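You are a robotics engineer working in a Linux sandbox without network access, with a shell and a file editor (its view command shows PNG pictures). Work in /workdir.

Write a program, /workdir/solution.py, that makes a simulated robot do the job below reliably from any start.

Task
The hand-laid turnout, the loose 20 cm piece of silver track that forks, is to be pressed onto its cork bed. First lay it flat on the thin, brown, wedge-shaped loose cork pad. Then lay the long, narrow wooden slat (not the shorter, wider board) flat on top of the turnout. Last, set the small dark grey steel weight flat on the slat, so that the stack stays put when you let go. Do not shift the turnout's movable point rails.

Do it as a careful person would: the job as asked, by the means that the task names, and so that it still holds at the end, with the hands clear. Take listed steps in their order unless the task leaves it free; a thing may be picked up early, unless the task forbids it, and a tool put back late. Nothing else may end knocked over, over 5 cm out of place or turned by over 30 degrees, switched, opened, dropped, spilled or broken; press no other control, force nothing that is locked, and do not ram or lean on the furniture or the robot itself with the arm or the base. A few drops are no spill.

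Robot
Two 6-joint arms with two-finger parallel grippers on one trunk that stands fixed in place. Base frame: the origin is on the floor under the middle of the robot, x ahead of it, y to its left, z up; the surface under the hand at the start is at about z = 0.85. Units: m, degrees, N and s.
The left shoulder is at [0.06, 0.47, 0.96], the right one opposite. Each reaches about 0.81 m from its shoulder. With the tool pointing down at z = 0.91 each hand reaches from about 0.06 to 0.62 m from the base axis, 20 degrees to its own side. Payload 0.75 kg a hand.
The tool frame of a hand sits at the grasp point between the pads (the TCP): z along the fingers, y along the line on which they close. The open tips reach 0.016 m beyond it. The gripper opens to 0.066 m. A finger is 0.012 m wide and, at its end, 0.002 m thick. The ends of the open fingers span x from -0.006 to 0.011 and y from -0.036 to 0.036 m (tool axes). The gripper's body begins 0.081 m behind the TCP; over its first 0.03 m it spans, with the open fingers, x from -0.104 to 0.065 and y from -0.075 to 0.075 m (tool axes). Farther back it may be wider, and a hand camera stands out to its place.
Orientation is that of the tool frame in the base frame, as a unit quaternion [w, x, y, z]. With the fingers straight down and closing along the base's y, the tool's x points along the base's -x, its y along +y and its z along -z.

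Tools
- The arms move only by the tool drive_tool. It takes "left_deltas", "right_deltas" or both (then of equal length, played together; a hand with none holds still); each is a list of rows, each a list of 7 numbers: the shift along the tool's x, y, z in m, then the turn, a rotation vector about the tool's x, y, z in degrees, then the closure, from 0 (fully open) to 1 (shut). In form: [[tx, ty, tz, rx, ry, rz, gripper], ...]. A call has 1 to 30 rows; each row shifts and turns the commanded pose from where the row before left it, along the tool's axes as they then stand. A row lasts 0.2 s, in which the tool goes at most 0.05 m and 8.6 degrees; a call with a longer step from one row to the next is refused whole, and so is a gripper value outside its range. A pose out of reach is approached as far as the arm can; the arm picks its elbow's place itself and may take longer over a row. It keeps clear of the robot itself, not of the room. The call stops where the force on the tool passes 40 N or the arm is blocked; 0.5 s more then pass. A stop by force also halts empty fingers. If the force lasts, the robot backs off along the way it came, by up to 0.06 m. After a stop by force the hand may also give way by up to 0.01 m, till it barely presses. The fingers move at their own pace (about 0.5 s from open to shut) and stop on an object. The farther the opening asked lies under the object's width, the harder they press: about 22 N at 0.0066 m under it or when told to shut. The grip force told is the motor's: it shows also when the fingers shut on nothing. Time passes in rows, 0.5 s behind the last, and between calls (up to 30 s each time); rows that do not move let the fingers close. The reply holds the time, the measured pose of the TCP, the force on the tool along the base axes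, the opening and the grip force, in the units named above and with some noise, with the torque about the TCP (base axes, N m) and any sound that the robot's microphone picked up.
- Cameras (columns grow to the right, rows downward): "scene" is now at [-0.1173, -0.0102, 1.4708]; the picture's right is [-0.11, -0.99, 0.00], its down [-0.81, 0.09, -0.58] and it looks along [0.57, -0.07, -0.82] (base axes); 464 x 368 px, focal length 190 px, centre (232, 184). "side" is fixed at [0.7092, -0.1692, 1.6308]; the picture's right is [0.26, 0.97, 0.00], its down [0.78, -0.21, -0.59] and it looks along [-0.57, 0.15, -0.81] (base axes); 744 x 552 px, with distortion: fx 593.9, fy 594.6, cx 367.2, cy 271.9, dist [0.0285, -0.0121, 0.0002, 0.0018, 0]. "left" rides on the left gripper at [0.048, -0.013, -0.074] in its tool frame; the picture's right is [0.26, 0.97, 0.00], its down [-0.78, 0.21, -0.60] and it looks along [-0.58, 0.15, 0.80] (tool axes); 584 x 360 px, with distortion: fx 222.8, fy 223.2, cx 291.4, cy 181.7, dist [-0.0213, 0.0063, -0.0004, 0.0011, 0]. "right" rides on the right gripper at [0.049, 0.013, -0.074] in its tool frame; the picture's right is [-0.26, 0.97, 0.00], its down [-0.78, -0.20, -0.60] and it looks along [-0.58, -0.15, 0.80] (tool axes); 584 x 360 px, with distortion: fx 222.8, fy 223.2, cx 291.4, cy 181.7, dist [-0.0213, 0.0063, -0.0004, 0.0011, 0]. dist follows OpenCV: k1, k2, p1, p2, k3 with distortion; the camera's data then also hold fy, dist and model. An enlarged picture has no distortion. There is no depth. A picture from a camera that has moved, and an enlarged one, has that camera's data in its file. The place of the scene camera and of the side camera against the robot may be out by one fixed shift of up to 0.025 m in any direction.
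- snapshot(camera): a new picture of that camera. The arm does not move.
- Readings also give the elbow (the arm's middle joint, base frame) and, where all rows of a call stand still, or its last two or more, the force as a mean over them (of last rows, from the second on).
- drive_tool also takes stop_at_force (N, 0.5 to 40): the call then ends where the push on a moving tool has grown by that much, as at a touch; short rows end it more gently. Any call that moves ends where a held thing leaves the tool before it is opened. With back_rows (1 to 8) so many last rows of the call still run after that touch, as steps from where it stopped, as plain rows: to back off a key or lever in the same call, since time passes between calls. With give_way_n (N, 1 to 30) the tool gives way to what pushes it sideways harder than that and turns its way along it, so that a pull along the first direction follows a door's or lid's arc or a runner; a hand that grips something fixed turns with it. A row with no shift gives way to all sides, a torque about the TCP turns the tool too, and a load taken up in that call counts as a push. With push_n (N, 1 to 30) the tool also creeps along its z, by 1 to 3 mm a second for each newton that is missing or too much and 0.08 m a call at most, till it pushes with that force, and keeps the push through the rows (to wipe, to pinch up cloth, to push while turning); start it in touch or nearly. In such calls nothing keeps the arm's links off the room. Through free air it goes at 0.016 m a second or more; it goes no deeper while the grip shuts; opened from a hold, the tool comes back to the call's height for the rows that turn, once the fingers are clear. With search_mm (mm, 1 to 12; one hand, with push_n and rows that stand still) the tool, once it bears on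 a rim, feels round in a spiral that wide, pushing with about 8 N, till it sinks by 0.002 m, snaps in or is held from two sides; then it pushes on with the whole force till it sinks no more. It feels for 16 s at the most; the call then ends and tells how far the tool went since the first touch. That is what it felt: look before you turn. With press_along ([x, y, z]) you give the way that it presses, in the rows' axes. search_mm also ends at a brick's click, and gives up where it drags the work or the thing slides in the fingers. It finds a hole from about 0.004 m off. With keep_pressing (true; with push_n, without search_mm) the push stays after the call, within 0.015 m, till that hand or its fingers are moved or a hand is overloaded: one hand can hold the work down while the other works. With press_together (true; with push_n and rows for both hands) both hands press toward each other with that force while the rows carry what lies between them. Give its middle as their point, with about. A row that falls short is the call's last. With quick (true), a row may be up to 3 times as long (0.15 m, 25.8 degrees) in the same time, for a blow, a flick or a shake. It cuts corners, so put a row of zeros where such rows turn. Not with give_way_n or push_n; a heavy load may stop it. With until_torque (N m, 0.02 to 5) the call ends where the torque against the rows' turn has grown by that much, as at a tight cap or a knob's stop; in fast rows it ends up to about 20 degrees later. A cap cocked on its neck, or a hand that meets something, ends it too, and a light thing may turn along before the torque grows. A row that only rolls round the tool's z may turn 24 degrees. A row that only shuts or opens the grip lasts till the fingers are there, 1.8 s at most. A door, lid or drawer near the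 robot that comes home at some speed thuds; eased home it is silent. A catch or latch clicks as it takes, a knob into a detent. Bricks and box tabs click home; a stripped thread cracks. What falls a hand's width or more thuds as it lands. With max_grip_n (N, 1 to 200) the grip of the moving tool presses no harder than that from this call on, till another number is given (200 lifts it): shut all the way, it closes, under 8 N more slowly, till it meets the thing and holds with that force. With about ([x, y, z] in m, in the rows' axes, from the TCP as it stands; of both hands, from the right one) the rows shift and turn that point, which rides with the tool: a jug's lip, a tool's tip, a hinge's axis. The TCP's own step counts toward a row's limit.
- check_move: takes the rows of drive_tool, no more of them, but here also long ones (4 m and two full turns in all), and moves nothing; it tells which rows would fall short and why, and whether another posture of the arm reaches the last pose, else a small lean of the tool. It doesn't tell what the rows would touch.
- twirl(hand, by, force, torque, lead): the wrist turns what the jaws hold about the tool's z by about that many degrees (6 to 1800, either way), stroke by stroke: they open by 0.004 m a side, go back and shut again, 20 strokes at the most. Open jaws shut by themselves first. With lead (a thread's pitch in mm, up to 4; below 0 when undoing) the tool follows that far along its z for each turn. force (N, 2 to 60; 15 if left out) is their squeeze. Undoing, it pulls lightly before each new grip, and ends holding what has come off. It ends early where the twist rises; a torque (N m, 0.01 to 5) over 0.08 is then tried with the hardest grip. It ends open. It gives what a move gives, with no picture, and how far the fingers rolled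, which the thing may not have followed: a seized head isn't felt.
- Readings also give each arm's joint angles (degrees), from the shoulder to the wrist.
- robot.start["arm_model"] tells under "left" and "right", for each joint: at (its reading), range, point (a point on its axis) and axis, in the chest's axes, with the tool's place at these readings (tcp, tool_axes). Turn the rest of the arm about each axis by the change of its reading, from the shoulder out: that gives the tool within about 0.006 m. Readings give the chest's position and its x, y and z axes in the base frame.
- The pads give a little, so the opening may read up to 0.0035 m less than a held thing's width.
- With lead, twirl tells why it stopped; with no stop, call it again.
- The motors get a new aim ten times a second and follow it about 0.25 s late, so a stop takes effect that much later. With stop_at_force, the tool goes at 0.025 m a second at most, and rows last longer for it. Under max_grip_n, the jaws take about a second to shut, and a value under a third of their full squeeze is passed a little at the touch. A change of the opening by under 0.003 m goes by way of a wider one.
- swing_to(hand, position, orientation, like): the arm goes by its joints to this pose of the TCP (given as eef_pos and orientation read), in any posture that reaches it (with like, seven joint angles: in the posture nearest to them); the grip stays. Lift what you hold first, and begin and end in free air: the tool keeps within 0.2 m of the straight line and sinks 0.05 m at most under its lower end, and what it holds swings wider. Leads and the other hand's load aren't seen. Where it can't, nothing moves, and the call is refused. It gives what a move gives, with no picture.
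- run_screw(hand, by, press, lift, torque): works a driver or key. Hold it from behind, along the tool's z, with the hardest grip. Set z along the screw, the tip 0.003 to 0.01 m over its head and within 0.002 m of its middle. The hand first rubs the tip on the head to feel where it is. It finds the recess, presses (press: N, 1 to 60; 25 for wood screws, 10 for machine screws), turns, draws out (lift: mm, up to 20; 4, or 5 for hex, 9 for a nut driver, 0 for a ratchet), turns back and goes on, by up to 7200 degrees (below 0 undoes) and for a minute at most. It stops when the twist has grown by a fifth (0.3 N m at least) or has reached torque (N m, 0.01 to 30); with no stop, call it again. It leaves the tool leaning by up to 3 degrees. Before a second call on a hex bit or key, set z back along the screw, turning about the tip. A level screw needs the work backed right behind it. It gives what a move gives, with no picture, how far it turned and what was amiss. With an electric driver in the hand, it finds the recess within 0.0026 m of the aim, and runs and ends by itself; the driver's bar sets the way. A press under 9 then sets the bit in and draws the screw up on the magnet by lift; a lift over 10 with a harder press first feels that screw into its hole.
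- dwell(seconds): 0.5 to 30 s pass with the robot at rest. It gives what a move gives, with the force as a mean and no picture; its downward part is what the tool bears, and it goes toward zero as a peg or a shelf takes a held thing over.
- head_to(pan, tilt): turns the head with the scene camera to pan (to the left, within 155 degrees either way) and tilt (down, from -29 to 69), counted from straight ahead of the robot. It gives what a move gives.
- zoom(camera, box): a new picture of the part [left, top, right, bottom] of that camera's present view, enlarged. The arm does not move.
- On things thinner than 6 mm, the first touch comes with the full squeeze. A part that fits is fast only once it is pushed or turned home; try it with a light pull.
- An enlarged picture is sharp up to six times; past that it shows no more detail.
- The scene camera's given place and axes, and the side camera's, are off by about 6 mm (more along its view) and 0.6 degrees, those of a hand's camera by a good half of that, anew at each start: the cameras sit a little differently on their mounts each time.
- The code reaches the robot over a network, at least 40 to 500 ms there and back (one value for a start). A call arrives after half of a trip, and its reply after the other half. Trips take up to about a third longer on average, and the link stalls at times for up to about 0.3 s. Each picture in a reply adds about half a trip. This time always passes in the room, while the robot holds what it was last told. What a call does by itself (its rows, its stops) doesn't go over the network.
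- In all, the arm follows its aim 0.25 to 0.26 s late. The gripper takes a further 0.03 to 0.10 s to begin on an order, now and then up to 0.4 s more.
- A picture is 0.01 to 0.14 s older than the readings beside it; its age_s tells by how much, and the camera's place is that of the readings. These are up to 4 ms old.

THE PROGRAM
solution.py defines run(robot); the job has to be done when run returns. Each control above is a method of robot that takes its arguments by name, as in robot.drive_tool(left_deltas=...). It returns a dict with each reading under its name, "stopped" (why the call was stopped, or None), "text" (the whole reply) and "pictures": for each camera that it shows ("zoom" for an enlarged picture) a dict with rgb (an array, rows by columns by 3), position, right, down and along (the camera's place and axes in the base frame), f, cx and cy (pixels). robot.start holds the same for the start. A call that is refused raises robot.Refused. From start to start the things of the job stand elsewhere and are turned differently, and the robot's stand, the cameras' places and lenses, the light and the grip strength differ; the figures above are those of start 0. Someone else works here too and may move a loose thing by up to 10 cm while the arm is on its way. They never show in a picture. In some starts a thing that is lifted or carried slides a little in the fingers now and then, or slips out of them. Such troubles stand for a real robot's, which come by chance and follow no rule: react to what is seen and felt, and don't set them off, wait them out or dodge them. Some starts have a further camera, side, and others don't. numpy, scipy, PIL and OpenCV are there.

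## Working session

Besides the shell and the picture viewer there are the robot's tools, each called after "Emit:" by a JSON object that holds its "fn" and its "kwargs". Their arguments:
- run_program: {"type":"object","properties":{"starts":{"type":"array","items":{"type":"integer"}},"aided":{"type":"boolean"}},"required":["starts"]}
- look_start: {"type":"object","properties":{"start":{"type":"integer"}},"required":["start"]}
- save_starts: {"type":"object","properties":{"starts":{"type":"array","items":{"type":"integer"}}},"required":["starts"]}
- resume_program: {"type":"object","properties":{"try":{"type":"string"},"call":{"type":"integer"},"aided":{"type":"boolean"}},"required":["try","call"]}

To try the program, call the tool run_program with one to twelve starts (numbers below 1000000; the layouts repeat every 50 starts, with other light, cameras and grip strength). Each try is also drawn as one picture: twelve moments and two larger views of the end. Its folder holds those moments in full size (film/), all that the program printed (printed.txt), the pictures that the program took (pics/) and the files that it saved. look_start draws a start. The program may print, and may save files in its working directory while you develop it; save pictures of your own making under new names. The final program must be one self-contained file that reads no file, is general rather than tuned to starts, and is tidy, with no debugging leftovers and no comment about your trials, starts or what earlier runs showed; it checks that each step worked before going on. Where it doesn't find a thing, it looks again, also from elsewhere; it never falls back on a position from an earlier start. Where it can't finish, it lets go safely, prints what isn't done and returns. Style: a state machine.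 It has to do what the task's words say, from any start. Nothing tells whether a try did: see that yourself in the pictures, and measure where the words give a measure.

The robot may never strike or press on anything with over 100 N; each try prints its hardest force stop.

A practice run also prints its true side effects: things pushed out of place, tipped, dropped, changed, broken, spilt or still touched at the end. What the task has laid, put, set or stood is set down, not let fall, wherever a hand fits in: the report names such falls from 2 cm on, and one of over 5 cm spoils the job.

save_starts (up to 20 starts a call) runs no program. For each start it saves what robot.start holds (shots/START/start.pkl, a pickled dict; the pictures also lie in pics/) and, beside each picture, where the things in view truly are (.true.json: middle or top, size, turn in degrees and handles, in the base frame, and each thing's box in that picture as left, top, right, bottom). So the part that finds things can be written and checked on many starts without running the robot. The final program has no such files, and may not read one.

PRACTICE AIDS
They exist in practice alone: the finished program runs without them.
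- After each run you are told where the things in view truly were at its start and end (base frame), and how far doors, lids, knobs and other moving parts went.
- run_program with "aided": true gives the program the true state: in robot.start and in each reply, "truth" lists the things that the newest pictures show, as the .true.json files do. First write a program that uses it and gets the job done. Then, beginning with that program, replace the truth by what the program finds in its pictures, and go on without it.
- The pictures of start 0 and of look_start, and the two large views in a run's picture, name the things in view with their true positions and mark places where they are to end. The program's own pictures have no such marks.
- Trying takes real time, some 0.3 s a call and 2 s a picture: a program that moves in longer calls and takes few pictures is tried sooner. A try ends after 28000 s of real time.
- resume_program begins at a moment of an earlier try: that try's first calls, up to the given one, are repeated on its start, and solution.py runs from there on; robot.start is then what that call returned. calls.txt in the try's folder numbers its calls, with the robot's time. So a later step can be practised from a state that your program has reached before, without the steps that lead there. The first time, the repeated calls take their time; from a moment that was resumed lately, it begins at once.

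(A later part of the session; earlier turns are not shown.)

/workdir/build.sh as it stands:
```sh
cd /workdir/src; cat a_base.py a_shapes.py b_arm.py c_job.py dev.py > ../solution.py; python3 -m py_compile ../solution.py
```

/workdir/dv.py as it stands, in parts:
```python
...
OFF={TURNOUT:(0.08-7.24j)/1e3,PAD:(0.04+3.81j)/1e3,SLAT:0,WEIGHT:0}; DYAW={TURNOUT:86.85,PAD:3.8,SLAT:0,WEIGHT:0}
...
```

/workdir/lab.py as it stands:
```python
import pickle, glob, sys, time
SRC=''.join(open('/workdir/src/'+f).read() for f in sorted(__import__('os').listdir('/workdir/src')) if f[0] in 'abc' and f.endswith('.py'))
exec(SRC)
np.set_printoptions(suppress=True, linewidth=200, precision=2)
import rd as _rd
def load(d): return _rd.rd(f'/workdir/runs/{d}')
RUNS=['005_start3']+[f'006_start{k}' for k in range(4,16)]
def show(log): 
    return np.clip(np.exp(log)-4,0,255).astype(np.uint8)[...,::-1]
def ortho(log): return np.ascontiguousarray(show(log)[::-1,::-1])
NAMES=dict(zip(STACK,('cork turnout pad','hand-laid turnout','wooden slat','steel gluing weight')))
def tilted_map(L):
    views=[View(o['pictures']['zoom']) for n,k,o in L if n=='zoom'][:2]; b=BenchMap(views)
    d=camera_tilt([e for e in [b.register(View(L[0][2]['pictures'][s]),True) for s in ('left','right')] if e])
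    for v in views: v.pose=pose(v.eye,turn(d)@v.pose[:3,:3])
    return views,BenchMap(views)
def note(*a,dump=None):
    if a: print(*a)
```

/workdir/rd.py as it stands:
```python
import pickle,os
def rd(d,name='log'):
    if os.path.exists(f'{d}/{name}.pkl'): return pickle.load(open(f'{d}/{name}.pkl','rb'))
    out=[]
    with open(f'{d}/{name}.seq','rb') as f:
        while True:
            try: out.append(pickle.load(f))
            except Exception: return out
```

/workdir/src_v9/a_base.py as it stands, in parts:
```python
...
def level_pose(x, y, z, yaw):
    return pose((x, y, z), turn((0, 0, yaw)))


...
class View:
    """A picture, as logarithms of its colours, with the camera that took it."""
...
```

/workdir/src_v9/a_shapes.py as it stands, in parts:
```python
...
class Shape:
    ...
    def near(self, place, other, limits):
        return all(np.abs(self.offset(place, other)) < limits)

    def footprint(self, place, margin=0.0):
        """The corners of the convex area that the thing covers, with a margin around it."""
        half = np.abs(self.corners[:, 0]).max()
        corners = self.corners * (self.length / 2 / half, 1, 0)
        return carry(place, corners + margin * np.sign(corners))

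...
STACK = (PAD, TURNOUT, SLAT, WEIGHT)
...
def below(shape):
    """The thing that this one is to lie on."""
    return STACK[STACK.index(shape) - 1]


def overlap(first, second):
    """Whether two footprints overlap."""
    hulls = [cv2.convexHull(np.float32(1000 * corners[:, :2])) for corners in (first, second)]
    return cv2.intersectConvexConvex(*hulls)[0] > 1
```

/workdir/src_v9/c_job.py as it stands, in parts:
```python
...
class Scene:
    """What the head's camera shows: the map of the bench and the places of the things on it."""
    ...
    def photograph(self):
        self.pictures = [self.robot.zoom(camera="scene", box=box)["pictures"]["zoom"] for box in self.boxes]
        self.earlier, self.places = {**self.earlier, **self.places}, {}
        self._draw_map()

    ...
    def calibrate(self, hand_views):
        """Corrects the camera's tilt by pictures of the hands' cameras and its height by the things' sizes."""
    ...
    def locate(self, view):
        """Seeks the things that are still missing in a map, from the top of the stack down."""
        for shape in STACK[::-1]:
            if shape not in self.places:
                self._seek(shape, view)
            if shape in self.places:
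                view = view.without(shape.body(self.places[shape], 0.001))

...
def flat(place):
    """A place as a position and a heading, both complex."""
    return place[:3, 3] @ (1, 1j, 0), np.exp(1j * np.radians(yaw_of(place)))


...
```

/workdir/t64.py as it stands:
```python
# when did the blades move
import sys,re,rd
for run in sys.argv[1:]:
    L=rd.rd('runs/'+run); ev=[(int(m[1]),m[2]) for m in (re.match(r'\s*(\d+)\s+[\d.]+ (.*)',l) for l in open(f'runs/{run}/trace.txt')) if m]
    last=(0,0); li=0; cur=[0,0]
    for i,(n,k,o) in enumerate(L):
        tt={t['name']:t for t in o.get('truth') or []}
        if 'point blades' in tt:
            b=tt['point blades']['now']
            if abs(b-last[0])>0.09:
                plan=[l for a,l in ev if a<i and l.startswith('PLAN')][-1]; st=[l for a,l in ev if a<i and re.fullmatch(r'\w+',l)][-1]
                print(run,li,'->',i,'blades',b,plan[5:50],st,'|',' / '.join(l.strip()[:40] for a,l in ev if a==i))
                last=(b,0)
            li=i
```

Emit:
{"fn": "run_program", "kwargs": {"starts": [53,58,61,71], "aided": true}}

```text
start 53: the program ran to its end; ended at 766 s after 483 calls; force stops 0; side effects: none; picture: runs/020_start53/film.png
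truly, at the start (base frame, m): hand-laid turnout middle [0.309, 0.04, 0.851], turned -90.0 degrees; cork turnout pad middle [0.302, -0.117, 0.851], turned 75.0 degrees; wooden slat middle [0.477, 0.077, 0.852], turned 104.0 degrees; steel gluing weight middle [0.215, 0.106, 0.86], turned 127.0 degrees; point blades middle [0.276, 0.048, 0.852], turned to 0.0 degrees (shut 0.0, open 1.0); basswood tie board middle [0.472, -0.28, 0.851], turned -90.0 degrees; throw bar middle [0.223, 0.052, 0.851], slid to 0.0 (shut 0.0, open 0.002); tie stub middle [0.535, 0.174, 0.851], turned -40.0 degrees; needle file middle [0.579, 0.012, 0.851], turned -55.0 degrees; art brush middle [0.34, -0.435, 0.855], turned -2.0 degrees; glue spreader middle [0.56, 0.18, 0.852], turned -90.0 degrees; sanding block middle [0.485, 0.375, 0.865], turned -86.0 degrees; scrap of sandpaper middle [0.57, 0.126, 0.852]; tie stain jar lid middle [0.34, -0.51, 0.895], turned -90.0 degrees; tie stain jar middle [0.34, -0.51, 0.874], turned -90.0 degrees; black plastic chip middle [0.677, 0.002, 0.851], turned -90.0 degrees
truly, at the end (base frame, m): hand-laid turnout middle [0.311, -0.119, 0.854], turned -9.0 degrees; cork turnout pad middle [0.3, -0.121, 0.851], turned 74.0 degrees; wooden slat middle [0.301, -0.121, 0.858], turned 77.0 degrees; steel gluing weight middle [0.301, -0.122, 0.87], turned 78.0 degrees; tie stain jar lid middle [0.34, -0.51, 0.895], turned -90.0 degrees; art brush middle [0.34, -0.435, 0.855], turned -2.0 degrees; tie stain jar middle [0.34, -0.51, 0.874], turned -90.0 degrees; throw bar middle [0.286, -0.202, 0.854], slid to 0.0005 (shut 0.0, open 0.002); teaspoon middle [0.24, -0.55, 0.857], turned -85.0 degrees; sanding block middle [0.485, 0.375, 0.865], turned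 -86.0 degrees; point blades middle [0.298, -0.151, 0.855], turned to 0.4 degrees (shut 0.0, open 1.0); tumbler middle [0.44, -0.55, 0.896], turned -90.0 degrees; basswood tie board middle [0.472, -0.28, 0.851], turned -90.0 degrees; paper cup middle [0.34, -0.64, 0.906], turned -90.0 degrees; sponge middle [0.54, -0.48, 0.866]; track cleaning block middle [0.565, 0.38, 0.859], turned -82.0 degrees
truly, parts that move: point blades turns from 0 (shut) to 1 (open) degrees: 0 at the start, 0 to 0.4 on the way, 0.4 at the end; throw bar slides from 0 (shut) to 2 (open) mm: 0 at the start, 0 to 0.5 on the way, 0.5 at the end; nippers handle turns from 0 (shut) to 56 (open) degrees: -0 at the start, -0 to -0 on the way, -0 at the end
transport: INJECT
transport: INJECT
transport: INJECT
grasp: the turnout is not properly between the fingers
Done: turnout on the cork pad, slat on the turnout, weight on the slat.

start 58: the program ran to its end; ended at 662 s after 418 calls; force stops 0; side effects: none; picture: runs/020_start58/film.png
truly, at the start (base frame, m): hand-laid turnout middle [0.359, 0.04, 0.851], turned -90.0 degrees; cork turnout pad middle [0.406, -0.148, 0.851], turned -92.0 degrees; wooden slat middle [0.414, 0.251, 0.852], turned 0.0 degrees; steel gluing weight middle [0.336, 0.131, 0.86], turned 21.0 degrees; point blades middle [0.326, 0.048, 0.852], turned to 0.0 degrees (shut 0.0, open 1.0); throw bar middle [0.273, 0.051, 0.851], slid to 0.0 (shut 0.0, open 0.002); dried glue flake middle [0.626, -0.016, 0.85], turned -90.0 degrees; needle file middle [0.629, 0.011, 0.851], turned -55.0 degrees; basswood tie board middle [0.522, -0.28, 0.851], turned -90.0 degrees; scrap of sandpaper middle [0.62, 0.126, 0.852]; tie stub middle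 [0.585, 0.174, 0.851], turned -40.0 degrees; glue spreader middle [0.61, 0.18, 0.852], turned -90.0 degrees; sanding block middle [0.535, 0.375, 0.865], turned -86.0 degrees; black plastic chip middle [0.727, 0.002, 0.851], turned -90.0 degrees; yellow foam shim middle [0.721, 0.059, 0.851], turned -90.0 degrees; art brush middle [0.39, -0.435, 0.855], turned -2.0 degrees
truly, at the end (base frame, m): hand-laid turnout middle [0.394, -0.151, 0.854], turned -176.0 degrees; cork turnout pad middle [0.406, -0.148, 0.851], turned -92.0 degrees; wooden slat middle [0.4, -0.149, 0.858], turned -89.0 degrees; steel gluing weight middle [0.398, -0.148, 0.87], turned -89.0 degrees; tie stain jar lid middle [0.39, -0.51, 0.895], turned -90.0 degrees; art brush middle [0.39, -0.435, 0.855], turned -2.0 degrees; tie stain jar middle [0.39, -0.51, 0.874], turned -90.0 degrees; teaspoon middle [0.29, -0.55, 0.857], turned -85.0 degrees; paper cup middle [0.39, -0.64, 0.906], turned -90.0 degrees; sanding block middle [0.535, 0.375, 0.865], turned -86.0 degrees; tumbler middle [0.49, -0.55, 0.896], turned -90.0 degrees; basswood tie board middle [0.522, -0.28, 0.851], turned -90.0 degrees; point blades middle [0.399, -0.117, 0.855], turned to 0.1 degrees (shut 0.0, open 1.0); throw bar middle [0.399, -0.065, 0.854], slid to 0.0002 (shut 0.0, open 0.002); sponge middle [0.59, -0.48, 0.866]; pencil middle [0.515, 0.6, 0.854], turned -87.0 degrees
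truly, parts that move: point blades turns from 0 (shut) to 1 (open) degrees: 0 at the start, 0 to 0.1 on the way, 0.1 at the end; throw bar slides from 0 (shut) to 2 (open) mm: 0 at the start, 0 to 0.2 on the way, 0.2 at the end; nippers handle turns from 0 (shut) to 56 (open) degrees: -0 at the start, -0 to -0 on the way, -0 at the end
approach: the turnout is not where it was
transport: INJECT
transport: INJECT
transport: INJECT
Done: turnout on the cork pad, slat on the turnout, weight on the slat.

start 61: the program ran to its end; ended at 569 s after 359 calls; force stops 0; side effects: none; picture: runs/020_start61/film.png
truly, at the start (base frame, m): hand-laid turnout middle [0.309, -0.01, 0.851], turned -90.0 degrees; cork turnout pad middle [0.295, -0.114, 0.851], turned 2.0 degrees; wooden slat middle [0.417, 0.205, 0.852], turned 168.0 degrees; steel gluing weight middle [0.265, 0.197, 0.86], turned -25.0 degrees; point blades middle [0.276, -0.002, 0.852], turned to 0.0 degrees (shut 0.0, open 1.0); sanding block middle [0.485, 0.325, 0.865], turned -86.0 degrees; throw bar middle [0.223, 0.001, 0.851], slid to 0.0 (shut 0.0, open 0.002); track cleaning block middle [0.565, 0.33, 0.859], turned -82.0 degrees; spool of solder middle [0.548, 0.43, 0.866], turned -90.0 degrees; needle file middle [0.579, -0.039, 0.851], turned -55.0 degrees; glue spreader middle [0.56, 0.13, 0.852], turned -90.0 degrees; pencil middle [0.465, 0.55, 0.854], turned -87.0 degrees; scrap of sandpaper middle [0.57, 0.076, 0.852]; basswood tie board middle [0.472, -0.33, 0.851], turned -90.0 degrees; nippers handle middle [0.674, 0.17, 0.857], turned to -0.0 degrees (shut 0.0, open 56.0); white styrene chip middle [0.662, -0.003, 0.851], turned -90.0 degrees
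truly, at the end (base frame, m): hand-laid turnout middle [0.304, -0.125, 0.854], turned -81.0 degrees; cork turnout pad middle [0.295, -0.116, 0.851], turned 1.0 degrees; wooden slat middle [0.303, -0.119, 0.858], turned -174.0 degrees; steel gluing weight middle [0.303, -0.119, 0.87], turned 6.0 degrees; art brush middle [0.34, -0.485, 0.855], turned -2.0 degrees; tie stain jar lid middle [0.34, -0.56, 0.895], turned -90.0 degrees; tie stain jar middle [0.34, -0.56, 0.874], turned -90.0 degrees; basswood tie board middle [0.472, -0.33, 0.851], turned -90.0 degrees; sanding block middle [0.485, 0.325, 0.865], turned -86.0 degrees; point blades middle [0.27, -0.122, 0.855], turned to 0.1 degrees (shut 0.0, open 1.0); throw bar middle [0.218, -0.127, 0.854], slid to 0.0002 (shut 0.0, open 0.002); teaspoon middle [0.24, -0.6, 0.857], turned -85.0 degrees; tumbler middle [0.44, -0.6, 0.896], turned -90.0 degrees; pencil middle [0.465, 0.55, 0.854], turned -87.0 degrees; paper cup middle [0.34, -0.69, 0.906], turned -90.0 degrees; spool of solder middle [0.548, 0.43, 0.866], turned -90.0 degrees
truly, parts that move: point blades turns from 0 (shut) to 1 (open) degrees: 0 at the start, 0 to 0.3 on the way, 0.1 at the end; throw bar slides from 0 (shut) to 2 (open) mm: 0 at the start, 0 to 0.4 on the way, 0.2 at the end; nippers handle turns from 0 (shut) to 56 (open) degrees: -0 at the start, -0 to -0 on the way, -0 at the end
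transport: INJECT
grasp: the turnout is not properly between the fingers
transport: INJECT
grasp: right arm: stopped in row 6 (right hand): the held thing left the tool; the commanded pose is now the measured one
transport: INJECT
transport: left arm: stopped in row 10 (left hand): the held thing left the tool; the commanded pose is now the measured one
Done: turnout on the cork pad, slat on the turnout, weight on the slat.

start 71: the program ran to its end; ended at 845 s after 421 calls; force stops 0; side effects: none; picture: runs/020_start71/film.png
truly, at the start (base frame, m): hand-laid turnout middle [0.359, 0.04, 0.851], turned -90.0 degrees; cork turnout pad middle [0.314, -0.045, 0.851], turned -148.0 degrees; wooden slat middle [0.489, 0.163, 0.852], turned -149.0 degrees; steel gluing weight middle [0.282, 0.136, 0.86], turned -75.0 degrees; point blades middle [0.326, 0.048, 0.852], turned to 0.0 degrees (shut 0.0, open 1.0); throw bar middle [0.273, 0.052, 0.851], slid to 0.0 (shut 0.0, open 0.002); basswood tie board middle [0.522, -0.28, 0.851], turned -90.0 degrees; dried glue flake middle [0.626, -0.016, 0.85], turned -90.0 degrees; needle file middle [0.629, 0.012, 0.851], turned -55.0 degrees; art brush middle [0.39, -0.435, 0.855], turned -2.0 degrees; sanding block middle [0.535, 0.375, 0.865], turned -86.0 degrees; tie stub middle [0.585, 0.174, 0.851], turned -40.0 degrees; scrap of sandpaper middle [0.62, 0.126, 0.852]; glue spreader middle [0.61, 0.18, 0.852], turned -90.0 degrees; tie stain jar lid middle [0.39, -0.51, 0.895], turned -90.0 degrees; black plastic chip middle [0.727, 0.002, 0.851], turned -90.0 degrees
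truly, at the end (base frame, m): hand-laid turnout middle [0.309, -0.04, 0.854], turned 128.0 degrees; cork turnout pad middle [0.317, -0.049, 0.851], turned -149.0 degrees; wooden slat middle [0.313, -0.046, 0.858], turned -146.0 degrees; steel gluing weight middle [0.313, -0.047, 0.87], turned -146.0 degrees; tie stain jar lid middle [0.39, -0.51, 0.895], turned -90.0 degrees; art brush middle [0.39, -0.435, 0.855], turned -2.0 degrees; tie stain jar middle [0.39, -0.51, 0.874], turned -90.0 degrees; teaspoon middle [0.29, -0.55, 0.857], turned -85.0 degrees; paper cup middle [0.39, -0.64, 0.906], turned -90.0 degrees; tumbler middle [0.49, -0.55, 0.896], turned -90.0 degrees; sanding block middle [0.535, 0.375, 0.865], turned -86.0 degrees; basswood tie board middle [0.522, -0.28, 0.851], turned -90.0 degrees; sponge middle [0.59, -0.48, 0.866]; pencil middle [0.515, 0.6, 0.854], turned -87.0 degrees; point blades middle [0.341, -0.026, 0.855], turned to 0.0 degrees (shut 0.0, open 1.0); track cleaning block middle [0.615, 0.38, 0.859], turned -82.0 degrees
truly, parts that move: point blades turns from 0 (shut) to 1 (open) degrees: 0 at the start, 0 to 0 on the way, 0 at the end; throw bar slides from 0 (shut) to 2 (open) mm: 0 at the start, 0 to 0 on the way, 0 at the end; nippers handle turns from 0 (shut) to 56 (open) degrees: -0 at the start, -0 to -0 on the way, -0 at the end
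approach: the turnout is not where it was
transport: INJECT
look_around: not found: turnout
look_around: not found: turnout
transport: INJECT
transport: INJECT
Done: turnout on the cork pad, slat on the turnout, weight on the slat.
```

```bash
cd /workdir; python3 sm.py 020; python3 t64.py 020_start53 020_start58 020_start61 020_start71; for s in 53 61 71; do echo == $s; grep -E "PLAN|INJECT drop|TROUBLE|footing|grasped" runs/020_start$s/trace.txt | cut -c1-170; done
```

```text
020_start53 calls 484 carries 14 T(4 0.7 0 z854) S(-4 2.1 -1 z858) W(-1 -0.2 1 z870) padmove 4 blades 0.4/0.4 | 32 INJECT; 162 INJECT; 233 INJECT; 313 the turnout is not properly between the fingers | regfail 0 
020_start58 calls 419 carries 14 T(3 -1.0 -1 z854) S(-2 -1.2 0 z858) W(-1 -2.0 0 z870) padmove 0 blades 0.1/0.1 | 43 the turnout is not where it was; 99 INJECT; 160 INJECT; 287 INJECT | regfail 0 
020_start61 calls 360 carries 12 T(8 1.3 1 z854) S(-0 -1.2 0 z858) W(0 -0.0 0 z870) padmove 2 blades 0.1/0.3 | 30 INJECT; 56 the turnout is not properly between the fingers; 121 INJECT; 146 right arm: stopped in row 6 (right hand): the held thing lef; 203 INJECT; 292 left arm: stopped in row 10 (left hand): the held thing left | regfail 0 
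020_start71 calls 422 carries 12 T(1 -0.9 0 z854) S(0 -0.0 -1 z858) W(1 0.8 0 z870) padmove 5 blades 0.0/0.0 | 12 the turnout is not where it was; 36 INJECT; 59 not found: turnout; 81 not found: turnout; 218 INJECT; 279 INJECT | regfail 0 
020_start53 312 -> 313 blades 0.4 turnout right offset 0.02 flip 0 pitch 0 spot grasp | pinch 16 22.8 2.8 / TROUBLE the turnout is not properly betw / recover / let_go
020_start58 159 -> 160 blades 0.1 turnout right offset -0.037 flip 180 pitch 0  transport | TROUBLE INJECT / recover / let_go
020_start58 185 -> 186 blades -0.0 turnout right offset 0.02 flip 180 pitch 0 sp grasp | squeeze 25.0 31.9 / grasped [ 1.49  0.82 -0.38] [ 0.11 -0.44
020_start58 286 -> 287 blades 0.1 slat right offset 0.0 flip 180 pitch 0 seat [ transport | TROUBLE INJECT / recover / let_go
020_start61 55 -> 56 blades 0.3 turnout right offset 0.02 flip 0 pitch 0 spot grasp | squeeze 23.2 26.4 / TROUBLE the turnout is not properly betw / recover / let_go
020_start61 225 -> 226 blades 0.1 slat right offset 0.03 flip 0 pitch 0 spot [  grasp | pinch 7 31.5 7.3
== 53
  8   4.4 PLAN turnout right offset -0.037 flip 0 pitch 0 seat [ 0.3  -0.11  0.85] 79 cost 5.9
 16  26.8    footing [ 0.  0. -0.] [0. 0.]
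 26  39.7    grasped [1.2  0.15 0.77] [ 0.06 -0.16  0.11]
 31  50.5 INJECT drop turnout [ -6.73 -18.56  25.47]
 32  51.9 TROUBLE INJECT
 37  57.0 PLAN turnout right offset 0.02 flip 0 pitch 0 spot [ 0.34 -0.25  0.85] 60 cost 53.2
 42  71.4    footing [ 6.66 -0.15  0.  ] [3. 0.]
 56  88.6    grasped [ 1.47 -0.13  0.51] [ 0.22 -0.32  0.02]
 70 106.2 PLAN turnout right offset -0.037 flip 0 pitch 0 seat [ 0.3  -0.11  0.85] 78 cost 3.0
 75 119.0    footing [ 0.  0. -0.] [0. 0.]
 93 143.0    grasped [0.83 1.36 0.47] [ 0.52 -0.34 -0.14]
110 163.8 PLAN slat left offset 0.0 flip 180 pitch 8 spot [0.26 0.04 0.85] 60 cost 10.4
115 182.1    footing [0. 0. 0.] [0. 0.]
124 193.6    grasped [-1.06 -1.1   1.08] [-0.18  0.3  -0.46]
138 212.1 PLAN slat right offset 0.0 flip 0 pitch 0 seat [ 0.3  -0.11  0.86] 79 cost 0.3
143 226.3    footing [0. 0. 0.] [0. 0.]
156 242.0    grasped [ 1.1  -0.72  0.4 ] [ 0.2   0.03 -0.36]
161 251.7 INJECT drop slat [-9.07 11.4  24.73]
162 252.5 TROUBLE INJECT
167 257.6 PLAN slat right offset 0.015 flip 0 pitch 0 spot [ 0.36 -0.24  0.85] 60 cost 51.4
172 275.1    footing [-5.71 -0.   -0.  ] [0. 3.]
186 292.6    grasped [-2.4   2.02  0.13] [0.51 0.03 0.34]
204 315.2 PLAN slat right offset 0.015 flip 0 pitch 0 seat [ 0.3  -0.11  0.86] 76 cost 2.3
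209 328.5    footing [0. 0. 0.] [0. 0.]
227 354.4    grasped [-0.68  2.98  0.3 ] [ 0.8  -0.11 -0.23]
232 362.4 INJECT drop slat [ -8.98 -16.04  22.82]
233 363.4 TROUBLE INJECT
256 425.1 PLAN slat right offset 0.03 flip 0 pitch 0 spot [ 0.35 -0.21  0.85] 60 cost 88.2
261 439.5    footing [ 9.93 -0.   -0.  ] [6. 0.]
275 456.7    grasped [1.1  0.41 0.14] [ 0.12 -0.27  0.07]
291 475.8 PLAN turnout right offset 0.02 flip 0 pitch 0 spot [ 0.46 -0.14  0.85] 60 cost 83.3
296 490.3    footing [ 0.  0. -0.] [3. 3.]
313 514.4 TROUBLE the turnout is not properly between the fingers
318 519.4 PLAN turnout right offset 0.042 flip 0 pitch 0 spot [ 0.42 -0.2   0.85] 60 cost 14.8
323 534.1    footing [0. 0. 0.] [0. 0.]
337 551.7    grasped [-2.84  1.45  0.77] [ 0.3  -0.12  0.36]
352 572.0 PLAN turnout right offset -0.037 flip 0 pitch 0 seat [ 0.3  -0.12  0.85] 78 cost 3.1
357 585.4    footing [0. 0. 0.] [0. 0.]
374 605.9    grasped [-0.03  2.95  0.62] [ 0.38 -0.69  0.07]
392 628.6 PLAN slat right offset -0.015 flip 0 pitch 0 seat [ 0.3  -0.12  0.86] 78 cost 2.3
397 642.2    footing [0. 0. 0.] [0. 0.]
411 659.4    grasped [-1.11  3.1   0.53] [ 0.28 -0.13  0.  ]
427 679.0 PLAN weight left offset 0.0 flip 180 pitch 0 spot [0.24 0.01 0.85] 90 cost 10.6
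432 693.0    footing [ 0.  0. -0.] [0. 0.]
442 706.0    grasped [-0.32  1.13 -1.66] [0.41 0.36 0.45]
455 722.3 PLAN weight right offset 0.0 flip 0 pitch 0 seat [ 0.29 -0.12  0.86] 78 cost 0.0
460 735.5    footing [0. 0. 0.] [0. 0.]
469 747.4    grasped [0.24 0.36 0.01] [ 0.03  0.19 -0.04]
== 61
  8   4.6 PLAN turnout right offset -0.037 flip 0 pitch 0 seat [ 0.28 -0.12  0.85] 6 cost 0.3
 13  22.9    footing [ 0.  0. -0.] [0. 0.]
 24  38.5    grasped [ 0.36 -0.01  0.4 ] [ 0.16 -0.21  0.16]
 29  46.6 INJECT drop turnout [14.52 27.49 23.32]
 30  47.6 TROUBLE INJECT
 35  52.7 PLAN turnout right offset 0.02 flip 0 pitch 0 spot [ 0.31 -0.21  0.85] 0 cost 53.4
 40  66.3    footing [-6.66  0.15 -0.  ] [0. 3.]
 56  85.9 TROUBLE the turnout is not properly between the fingers
 61  91.0 PLAN turnout right offset 0.042 flip 0 pitch 0 spot [ 0.32 -0.21  0.85] 0 cost 14.8
 66 105.2    footing [ 0.  0. -0.] [0. 0.]
 76 117.5    grasped [ 2.05 -2.11  0.25] [-0.01 -0.08 -0.16]
 93 138.1 PLAN turnout right offset -0.037 flip 180 pitch 0 seat [ 0.28 -0.12  0.85] 4 cost 2.6
 98 155.1    footing [0. 0. 0.] [0. 0.]
115 177.2    grasped [-0.66  2.17  0.18] [ 0.45 -0.39  0.19]
120 185.4 INJECT drop turnout [ 6.99 -9.51 24.7 ]
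121 186.2 TROUBLE INJECT
126 192.6 PLAN turnout right offset 0.02 flip 180 pitch 0 spot [ 0.41 -0.2   0.85] -15 cost 55.9
131 210.5    footing [ 6.66 -0.15  0.  ] [3. 0.]
145 228.5    grasped [ 3.07 -1.11 -0.1 ] [ 0.54 -0.58 -0.48]
146 230.2 TROUBLE right arm: stopped in row 6 (right hand): the held thing left the tool; the commanded pose is now the measured one
151 236.4 PLAN slat left offset 0.0 flip 180 pitch 0 spot [0.3  0.   0.85] 180 cost 8.7
156 255.6    footing [ 0.  0. -0.] [0. 0.]
171 273.5    grasped [-0.16 -2.06  0.11] [-0.52  0.01 -0.12]
185 291.3 PLAN slat right offset 0.0 flip 180 pitch 0 seat [ 0.29 -0.12  0.86] -174 cost 0.3
190 305.7    footing [ 0.  0. -0.] [0. 0.]
197 315.9    grasped [ 1.29 -1.08  0.14] [ 0.05 -0.24 -0.1 ]
202 324.4 INJECT drop slat [ 14.34 -11.15  22.26]
203 325.4 TROUBLE INJECT
208 330.5 PLAN slat right offset 0.03 flip 0 pitch 0 spot [ 0.42 -0.21  0.85] -15 cost 88.4
213 347.8    footing [-9.93  0.    0.  ] [0. 6.]
227 364.2    grasped [ 3.02  3.75 -0.49] [ 0.76 -0.51  0.07]
243 385.2 PLAN slat right offset 0.0 flip 0 pitch 0 seat [ 0.29 -0.12  0.86] 6 cost 1.6
248 398.3    footing [0. 0. 0.] [0. 0.]
256 408.7    grasped [-0.26 -1.26  0.25] [-0.01  0.16  0.03]
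273 430.8 PLAN weight left offset 0.0 flip 180 pitch 0 spot [ 0.3  -0.01  0.85] 180 cost 8.7
278 444.3    footing [ 0.  0. -0.] [0. 0.]
289 458.7    grasped [-0.95  0.94 -1.51] [ 0.06  0.19 -0.65]
292 464.4 TROUBLE left arm: stopped in row 10 (left hand): the held thing left the tool; the commanded pose is now the measured one
297 469.3 PLAN weight left offset 0.0 flip 0 pitch 0 spot [0.3  0.   0.85] -165 cost 11.0
303 488.2    footing [0. 0. 0.] [0. 0.]
314 502.5    grasped [ 0.18  0.02 -1.6 ] [-0.01 -0.04 -0.  ]
329 521.7 PLAN weight right offset 0.0 flip 180 pitch 0 seat [ 0.29 -0.12  0.86] -175 cost 1.7
335 534.9    footing [0. 0. 0.] [0. 0.]
342 545.2    grasped [-0.41 -0.4  -2.76] [ 0.08 -0.05 -0.25]
== 71
  8   5.2 PLAN turnout left offset -0.037 flip 0 pitch 0 seat [ 0.3  -0.04  0.85] -143 cost 7.5
 12  25.6 TROUBLE the turnout is not where it was
 17  33.0 PLAN turnout left offset -0.037 flip 180 pitch 0 seat [ 0.3  -0.04  0.85] -143 cost 12.4
 22  51.2    footing [ 0.  0. -0.] [0. 0.]
 29  61.9    grasped [ 0.61  0.81 -0.09] [ 0.08 -0.05 -0.09]
 35  77.6 INJECT drop turnout [ 12.94 -19.31  23.9 ]
 36  80.1 TROUBLE INJECT
 59 142.4 TROUBLE not found: turnout
 81 203.4 TROUBLE not found: turnout
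 93 231.8 PLAN turnout right offset 0.02 flip 180 pitch 0 spot [ 0.36 -0.21  0.85] -165 cost 53.2
 97 240.2    footing [ 6.66 -0.15 -0.  ] [3. 0.]
112 264.3    grasped [-0.35  1.43  0.22] [ 0.67 -0.15  0.21]
127 286.9 PLAN turnout right offset -0.037 flip 180 pitch 0 seat [ 0.3  -0.04  0.85] -143 cost 3.0
133 302.7    footing [0. 0. 0.] [0. 0.]
149 326.1    grasped [ 1.48 -2.79  0.12] [-0.29 -0.04 -0.42]
166 352.8 PLAN slat left offset 0.0 flip 0 pitch 0 spot [0.31 0.05 0.85] 45 cost 11.2
171 375.7    footing [ 0.  0. -0.] [0. 0.]
180 389.8    grasped [-0.24 -0.14 -0.  ] [ 0.07 -0.03  0.16]
199 419.2 PLAN slat right offset 0.0 flip 0 pitch 8 seat [ 0.3  -0.04  0.86] 35 cost 1.4
204 436.1    footing [0. 0. 0.] [0. 0.]
212 447.6    grasped [0.4  2.28 3.39] [ 0.65 -0.16  0.08]
217 458.2 INJECT drop slat [15.78 12.57 26.45]
218 459.3 TROUBLE INJECT
223 465.1 PLAN slat right offset -0.03 flip 0 pitch 0 spot [ 0.35 -0.21  0.85] 15 cost 88.2
228 487.7    footing [-9.93 -0.    0.  ] [0. 6.]
244 511.0    grasped [-0.97  1.34 -0.36] [ 0.55 -0.35  0.03]
258 532.5 PLAN slat right offset 0.0 flip 0 pitch 0 seat [ 0.3  -0.04  0.86] 35 cost 1.5
265 551.3    footing [0. 0. 0.] [0. 0.]
273 563.4    grasped [-0.19 -0.57  0.37] [-0.18 -0.06 -0.12]
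278 574.3 INJECT drop slat [  3.56 -34.77  22.24]
279 575.6 TROUBLE INJECT
294 611.1 PLAN slat right offset 0.015 flip 0 pitch 0 spot [ 0.36 -0.25  0.85] 15 cost 51.4
299 626.5    footing [ 5.71 -0.   -0.  ] [3. 0.]
314 649.4    grasped [ 2.86 -0.89  0.49] [ 0.14 -0.52  0.1 ]
329 672.5 PLAN slat right offset 0.015 flip 0 pitch 0 seat [ 0.3  -0.04  0.86] 35 cost 2.3
334 687.1    footing [ 0.  0. -0.] [0. 0.]
345 704.3    grasped [ 0.92 -1.95 -0.24] [-0.24  0.01  0.24]
359 728.2 PLAN weight left offset 0.0 flip 180 pitch 0 spot [0.28 0.03 0.85] 90 cost 8.4
364 745.1    footing [0. 0. 0.] [0. 0.]
374 760.9    grasped [ 0.74  0.35 -0.91] [-0.01  0.    0.07]
390 786.0 PLAN weight right offset 0.0 flip 0 pitch 0 seat [ 0.3  -0.04  0.86] 35 cost 0.3
395 802.4    footing [ 0.  0. -0.] [0. 0.]
404 816.9    grasped [-0.81 -1.19 -2.48] [-0.32 -0.06  0.12]
```

```bash
cd /workdir; cat t58.py; cat dv.py | head -60; sed -n '/^ 36 /,/^ 94 /p' runs/020_start71/trace.txt | grep -v "look \[" | cut -c1-160 | head -70; ls runs/020_start71/pics | head -30
```

```text
from dv import *
import re,sys
import lab
def quiet(*a,dump=None): pass
lab.note=quiet; Scene.calibrate.__globals__['note']=quiet
class Fake:
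    def __init__(s,L): s.z=[o for n,k,o in L if n=='zoom']; s.L=L; s.i=0
    def head_to(s,**k): pass
    def snapshot(s,camera): return next(o for n,k,o in s.L if n=='snapshot' and k['camera']=='scene')
    def zoom(s,**k): s.i+=1; return s.z[s.i-1]
def one(run):
    L=load(run); r=Fake(L); sc=Scene(r); eye=sc.bench.eye[2]
    sc.calibrate([View(L[0][2]['pictures'][s]) for s in ('left','right')])
    scale=1/(1+sc.rise/(eye-BENCH_Z))
    old=float(re.search(r'calibrated .* ([\d.]+)\n',open(f'runs/{run}/trace.txt').read())[1])
    sc.photograph(); sc.locate(sc.bench)
    tr={t['name']:t for t in L[0][2]['truth']}
    if len(sc.places)<4: return run,old,scale,None
    m=np.array([flat(sc.places[s])[0]+OFF[s]*flat(sc.places[s])[1] for s in STACK]); t=np.array([complex(*tr[NAMES[s]]['centre'][:2]) for s in STACK])
    k=np.linalg.lstsq(np.stack([t,np.ones(4)],1),m,rcond=None)[0]
    return run,old,scale,abs(k[0]),np.abs(k[0]*t+k[1]-m).max()*1e3
if __name__=='__main__':
    from multiprocessing import Pool
    cv2.setNumThreads(1)
    runs=[d[5:] for d in sorted(sum([glob.glob(f'runs/{r}_start*') for r in ('013','015','016','017')],[]))]
    with Pool(2) as p: R=p.map(one,runs)
    for r in R: print(r[0],*['%.4f'%x if x else x for x in r[1:]])
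    a=np.array([r[1:] for r in R if r[3]]); print('new-old',(a[:,1]-a[:,0]).mean(),(a[:,1]-a[:,0]).std(),'true scale',a[:,2].mean(),a[:,2].std())
from lab import *
BY={s.name:s for s in STACK}
def dumps(run): 
    out=[]
    for d in __import__('rd').rd(f'/workdir/runs/{run}','dumps'):
        v=View.__new__(BenchMap if d[1]=='known' else View); v.__dict__.update(d[2]); v.log=v.log.astype(np.float32)
        if d[1]=='known' and 'colour' not in d[2]: v.colour=np.median(v.log[bare_wood(v.log,v.clear)],0)
        out.append((d[0],d[1],v,BY[d[3]],*d[4:]))
    return out
def patch(v,shape,place,cell=0.0004,hx=0.12,hy=0.04,outline=None):
    xs,ys=np.arange(-hx,hx,cell),np.arange(-hy,hy,cell)
    fr=place@shape.face
    val,seen=v.sample(plane_points(fr,xs,ys),v.log,v.clear)
    im=show(val).copy(); im[~seen]=im[~seen]//2+np.uint8([60,0,60])
    im=np.ascontiguousarray(im.transpose(1,0,2)[::-1])
    for pl,col in outline or []:
        c=carry(inverse(place)@pl,np.stack([shape.rim.real,shape.rim.imag,0*shape.rim.real],-1))
        for p in c: cv2.circle(im,(int((p[0]+hx)/cell),int((hy-p[1])/cell)),1,col,-1)
    return im
def sheet(ims,cols,out):
    h=max(i.shape[0] for i in ims); w=max(i.shape[1] for i in ims)
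    ims=[cv2.copyMakeBorder(i,0,h-i.shape[0]+2,0,w-i.shape[1]+2,0) for i in ims]
    while len(ims)%cols: ims.append(np.zeros_like(ims[0]))
    cv2.imwrite(out,np.vstack([np.hstack(ims[r:r+cols]) for r in range(0,len(ims),cols)]))
def label(im,t): cv2.putText(im,t,(4,14),0,0.45,(0,0,255),1); return im
OFF={TURNOUT:(0.08-7.24j)/1e3,PAD:(0.04+3.81j)/1e3,SLAT:0,WEIGHT:0}; DYAW={TURNOUT:86.85,PAD:3.8,SLAT:0,WEIGHT:0}
def cases(run):
    """dumps with the true place in the map's frame"""
    import re
    L=load(run); first={}
    for l in open(f'/workdir/runs/{run}/trace.txt'):
        m=re.search(r'searched (.*?) \(array\(\[(.*?)\]\), (?:np.float64\()?(-?[\d.]+)',l)
        if m and m[1] not in first: x,y,_=map(float,m[2].split(',')); first[m[1]]=(x+1j*y)/1e3+OFF[BY[m[1]]]*np.exp(1j*np.radians(float(m[3])))
    tr={t['name']:t for t in L[0][2]['truth']}
    m=np.array([first[s.name] for s in STACK]); t=np.array([complex(*tr[NAMES[s]]['centre'][:2]) for s in STACK])
    k=np.linalg.lstsq(np.stack([t,np.ones(4)],1),m,rcond=None)[0]
    state=[]; cur={}
    for n,kk,o in L:
        for t in o.get('truth') or []:
            for s in STACK:
                if t['name']==NAMES[s]:
                    yaw=t['yaw']+DYAW[s]+np.angle(k[0],deg=True); p=k[0]*complex(*t['centre'][:2])+k[1]-OFF[s]*np.exp(1j*np.radians(yaw))
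                    cur[s]=level_pose(p.real,p.imag,t['centre'][2]-s.height/2,yaw)
        state.append(dict(cur))
    return [dict(run=run,call=d[0],kind=d[1],view=d[2],shape=d[3],guess=d[4],true=state[d[0]][d[3]],all=state[d[0]]) for d in dumps(run)]
def err(c,place):
    e=inverse(c['true'])@place; a=wrap(yaw_of(e),c['shape'].period); 
    return e[0,3]*1e3,e[1,3]*1e3,a
def context(c):
    s,a=c['shape'],c['all']
    lower=[o for o in STACK[:STACK.index(s)] if overlap(o.footprint(a[o]),s.footprint(a[s]))]
    upper=[o for o in STACK[STACK.index(s)+1:] if overlap(o.footprint(a[o]),s.footprint(a[s]))]
    return ('on' if lower else '')+('under' if upper else '') or 'free'
 36  80.1 TROUBLE INJECT
 36  80.1 recover
 36  80.1 let_go
 39  86.4 survey
 41  86.4    find weight (array([267.04, 140.54, 850.  ]), np.float64(105.6)) 0.91
 41  86.4    find slat (array([476.08, 169.43, 850.  ]), np.float64(31.9)) 0.84
 41  86.4    find turnout None 0.66
 41  86.4    find cork pad None 0.66
 41  86.4 look_around
 43  93.4    find turnout None 0.66
 43  93.4    find cork pad None 0.66
 45  98.8    find turnout None 0.66
 45  98.8    find cork pad None 0.66
 47 104.5    find turnout None 0.66
 47 104.5    find cork pad None 0.66
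 49 111.4    find turnout None 0.66
 49 111.4    find cork pad None 0.66
 52 119.7    find turnout None 0.66
 52 119.7    find cork pad None 0.66
 54 125.6    find turnout None 0.66
 54 125.6    find cork pad None 0.66
 56 131.5    find turnout None 0.66
 56 131.5    find cork pad (array([299.49, -36.49, 850.  ]), np.float64(-143.4)) 0.77
 58 137.6    find turnout None 0.66
 59 142.4 TROUBLE not found: turnout
 59 142.4 recover
 61 144.6 survey
 63 144.6    find weight (array([267.04, 140.54, 850.  ]), np.float64(105.6)) 0.91
 63 144.6    find slat (array([476.08, 169.43, 850.  ]), np.float64(31.9)) 0.84
 63 144.6    find turnout None 0.66
 63 144.6    find cork pad None 0.66
 63 144.6 look_around
 65 152.2    find turnout None 0.66
 65 152.2    find cork pad None 0.66
 67 159.0    find turnout None 0.66
 67 159.0    find cork pad None 0.66
 69 165.2    find turnout None 0.66
 69 165.2    find cork pad None 0.66
 71 171.7    find turnout None 0.66
 71 171.7    find cork pad None 0.66
 74 180.0    find turnout None 0.66
 74 180.0    find cork pad None 0.66
 76 186.0    find turnout None 0.66
 76 186.0    find cork pad None 0.66
 78 191.8    find turnout None 0.66
 78 191.8    find cork pad (array([299.37, -36.58, 850.  ]), np.float64(-143.2)) 0.76
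 80 198.3    find turnout None 0.66
 81 203.4 TROUBLE not found: turnout
 81 203.4 recover
 83 205.6 survey
 85 205.6    find weight (array([267.04, 140.54, 850.  ]), np.float64(105.6)) 0.91
 85 205.6    find slat (array([476.08, 169.43, 850.  ]), np.float64(31.9)) 0.84
 85 205.6    find turnout None 0.66
 85 205.6    find cork pad None 0.66
 85 205.6 look_around
 87 212.0    find turnout None 0.66
 87 212.0    find cork pad None 0.66
 89 218.3    find turnout None 0.66
 89 218.3    find cork pad None 0.66
 91 224.1    find turnout (array([276.71, -29.95, 850.  ]), np.float64(-148.6)) 0.70
 91 224.1    find cork pad (array([299.53, -36.55, 850.  ]), np.float64(-143.4)) 0.71
 93 231.8 decide
 93 231.8 PLAN turnout right offset 0.02 flip 180 pitch 0 spot [ 0.36 -0.21  0.85] -165 cost 53.2
 93 231.8 approach
 95 236.2    confirm turnout [-0.37 -0.45 -0.38] score 0.68 share 0.83
 97 240.2    confirm turnout [-6.    0.08  0.3 ] score 0.72 share 0.85
 97 240.2    settle [ -0.66  -0.29 -10.18] [ 0.12  0.2  -0.17]
 97 240.2 grasp
 97 240.2    footing [ 6.66 -0.15 -0.  ] [3. 0.]
 98 243.0    down 6.8 [-0.21 -0.63  6.81] [-0.27 -0.13  0.28]
000_left.json
000_left.png
000_right.json
000_right.png
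000_scene.json
000_scene.png
000_side.json
000_side.png
005_scene.json
005_scene.png
006_zoom.json
006_zoom.png
007_zoom.json
007_zoom.png
008_zoom.json
008_zoom.png
010_zoom.json
010_zoom.png
013_left.json
013_left.png
015_left.json
015_left.png
020_zoom.json
020_zoom.png
021_zoom.json
021_zoom.png
025_left.json
025_left.png
027_left.json
027_left.png
```

```bash
cd /workdir; cat lab.py; cat > t65.py <<'E'
# replays all head surveys of runs and stores maps with truth: maps2.pkl
from dv import *
import re,sys,lab
def quiet(*a,dump=None): pass
lab.note=quiet; Scene.calibrate.__globals__['note']=quiet
class Fake:
    def __init__(s,L): s.z=[(i,o) for i,(n,k,o) in enumerate(L) if n=='zoom']; s.L=L; s.i=0
    def head_to(s,**k): pass
    def snapshot(s,camera): return next(o for n,k,o in s.L if n=='snapshot' and k['camera']=='scene')
    def zoom(s,**k): s.i+=1; return s.z[s.i-1][1]
def one(run):
    L=load(run); r=Fake(L); sc=Scene(r)
    sc.calibrate([View(L[0][2]['pictures'][s]) for s in ('left','right')])
    sc.photograph(); sc.locate(sc.bench)
    if len(sc.places)<4: return
    tr={t['name']:t for t in L[0][2]['truth']}
    m=np.array([flat(sc.places[s])[0]+OFF[s]*flat(sc.places[s])[1] for s in STACK]); t=np.array([complex(*tr[NAMES[s]]['centre'][:2]) for s in STACK])
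    k=np.linalg.lstsq(np.stack([t,np.ones(4)],1),m,rcond=None)[0]
    state=[]; cur={}
    for n,kk,o in L:
        for t in o.get('truth') or []:
            for s in STACK:
                if t['name']==NAMES[s]:
                    yaw=t.get('yaw',0)+DYAW[s]+np.angle(k[0],deg=True); p=k[0]*complex(*t['centre'][:2])+k[1]-OFF[s]*np.exp(1j*np.radians(yaw))
                    cur[s.name]=level_pose(p.real,p.imag,t['centre'][2]-s.height/2,yaw)
        state.append(dict(cur))
    out=[]
    while r.i+2<=len(r.z):
        sc.photograph(); call=r.z[r.i-1][0]; a=state[call]
        odd=[]
        for s in STACK[1:]:
            lows=[o for o in STACK if o is not s and overlap(o.footprint(a[o.name],0.002),s.footprint(a[s.name])) and (STACK.index(o)<STACK.index(s) or a[o.name][2,3]<a[s.name][2,3]-0.002)]
            if lows and not s.near(a[below(s).name],a[s.name],(0.014,0.0045,12)): odd.append(s.name)
        if odd:
            v=sc.bench
            pickle.dump(dict(run=run,call=call,odd=odd,true=a,view=dict(log=v.log.astype(np.float16),clear=v.clear,pose=v.pose,focal=v.focal,centre=v.centre,distortion=v.distortion,colour=v.colour,wood=v.wood)),open(f'odd/{run}_{call}.pkl','wb'))
            print(run,call,odd,flush=True)
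if __name__=='__main__':
    import os; os.makedirs('odd',exist_ok=True)
    cv2.setNumThreads(2)
    for d in sorted(sum([glob.glob(f'runs/{r}_start*') for r in sys.argv[1:]],[])):
        try: one(d[5:])
        except Exception as e: print(d,'ERR',repr(e)[:100])
E
sh build.sh; timeout 560 python3 t65.py 020 019
```

```text
import pickle, glob, sys, time
SRC=''.join(open('/workdir/src/'+f).read() for f in sorted(__import__('os').listdir('/workdir/src')) if f[0] in 'abc' and f.endswith('.py'))
exec(SRC)
np.set_printoptions(suppress=True, linewidth=200, precision=2)
import rd as _rd
def load(d): return _rd.rd(f'/workdir/runs/{d}')
RUNS=['005_start3']+[f'006_start{k}' for k in range(4,16)]
def show(log): 
    return np.clip(np.exp(log)-4,0,255).astype(np.uint8)[...,::-1]
def ortho(log): return np.ascontiguousarray(show(log)[::-1,::-1])
NAMES=dict(zip(STACK,('cork turnout pad','hand-laid turnout','wooden slat','steel gluing weight')))
def tilted_map(L):
    views=[View(o['pictures']['zoom']) for n,k,o in L if n=='zoom'][:2]; b=BenchMap(views)
    d=camera_tilt([e for e in [b.register(View(L[0][2]['pictures'][s]),True) for s in ('left','right')] if e])
    for v in views: v.pose=pose(v.eye,turn(d)@v.pose[:3,:3])
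    return views,BenchMap(views)
def note(*a,dump=None):
    if a: print(*a)
runs/019_start53 ERR FileNotFoundError(2, 'No such file or directory')
runs/019_start55 ERR FileNotFoundError(2, 'No such file or directory')
019_start58 66 ['turnout']
019_start58 83 ['turnout']
019_start58 106 ['turnout']
019_start58 130 ['turnout']
019_start58 154 ['turnout']
019_start58 177 ['turnout']
019_start58 196 ['turnout']
019_start58 322 ['slat']
019_start58 343 ['slat']
019_start58 366 ['slat']
019_start58 386 ['slat']
019_start58 407 ['slat']
019_start58 423 ['turnout', 'slat']
019_start58 458 ['turnout']
019_start58 672 ['turnout', 'slat', 'weight']
019_start58 704 ['turnout', 'slat']
019_start58 731 ['turnout']
019_start58 747 ['turnout']
runs/019_start59 ERR FileNotFoundError(2, 'No such file or directory')
runs/019_start61 ERR FileNotFoundError(2, 'No such file or directory')
runs/019_start63 ERR FileNotFoundError(2, 'No such file or directory')
019_start64 33 ['turnout']
019_start64 209 ['slat']
019_start64 231 ['slat']
019_start64 249 ['slat']
019_start64 326 ['slat']
019_start64 360 ['slat']
019_start64 387 ['slat']
019_start64 411 ['turnout']
runs/019_start71 ERR FileNotFoundError(2, 'No such file or directory')
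020_start53 37 ['turnout']
020_start53 167 ['slat']
020_start53 238 ['slat']
020_start53 318 ['turnout']
020_start58 104 ['turnout']
020_start58 165 ['turnout']
020_start58 292 ['slat']
020_start61 35 ['turnout']
020_start61 61 ['turnout']
020_start61 126 ['turnout']
020_start61 208 ['slat']
020_start71 41 ['turnout']
020_start71 63 ['turnout']
020_start71 85 ['turnout']
020_start71 223 ['slat']
020_start71 284 ['slat']
```

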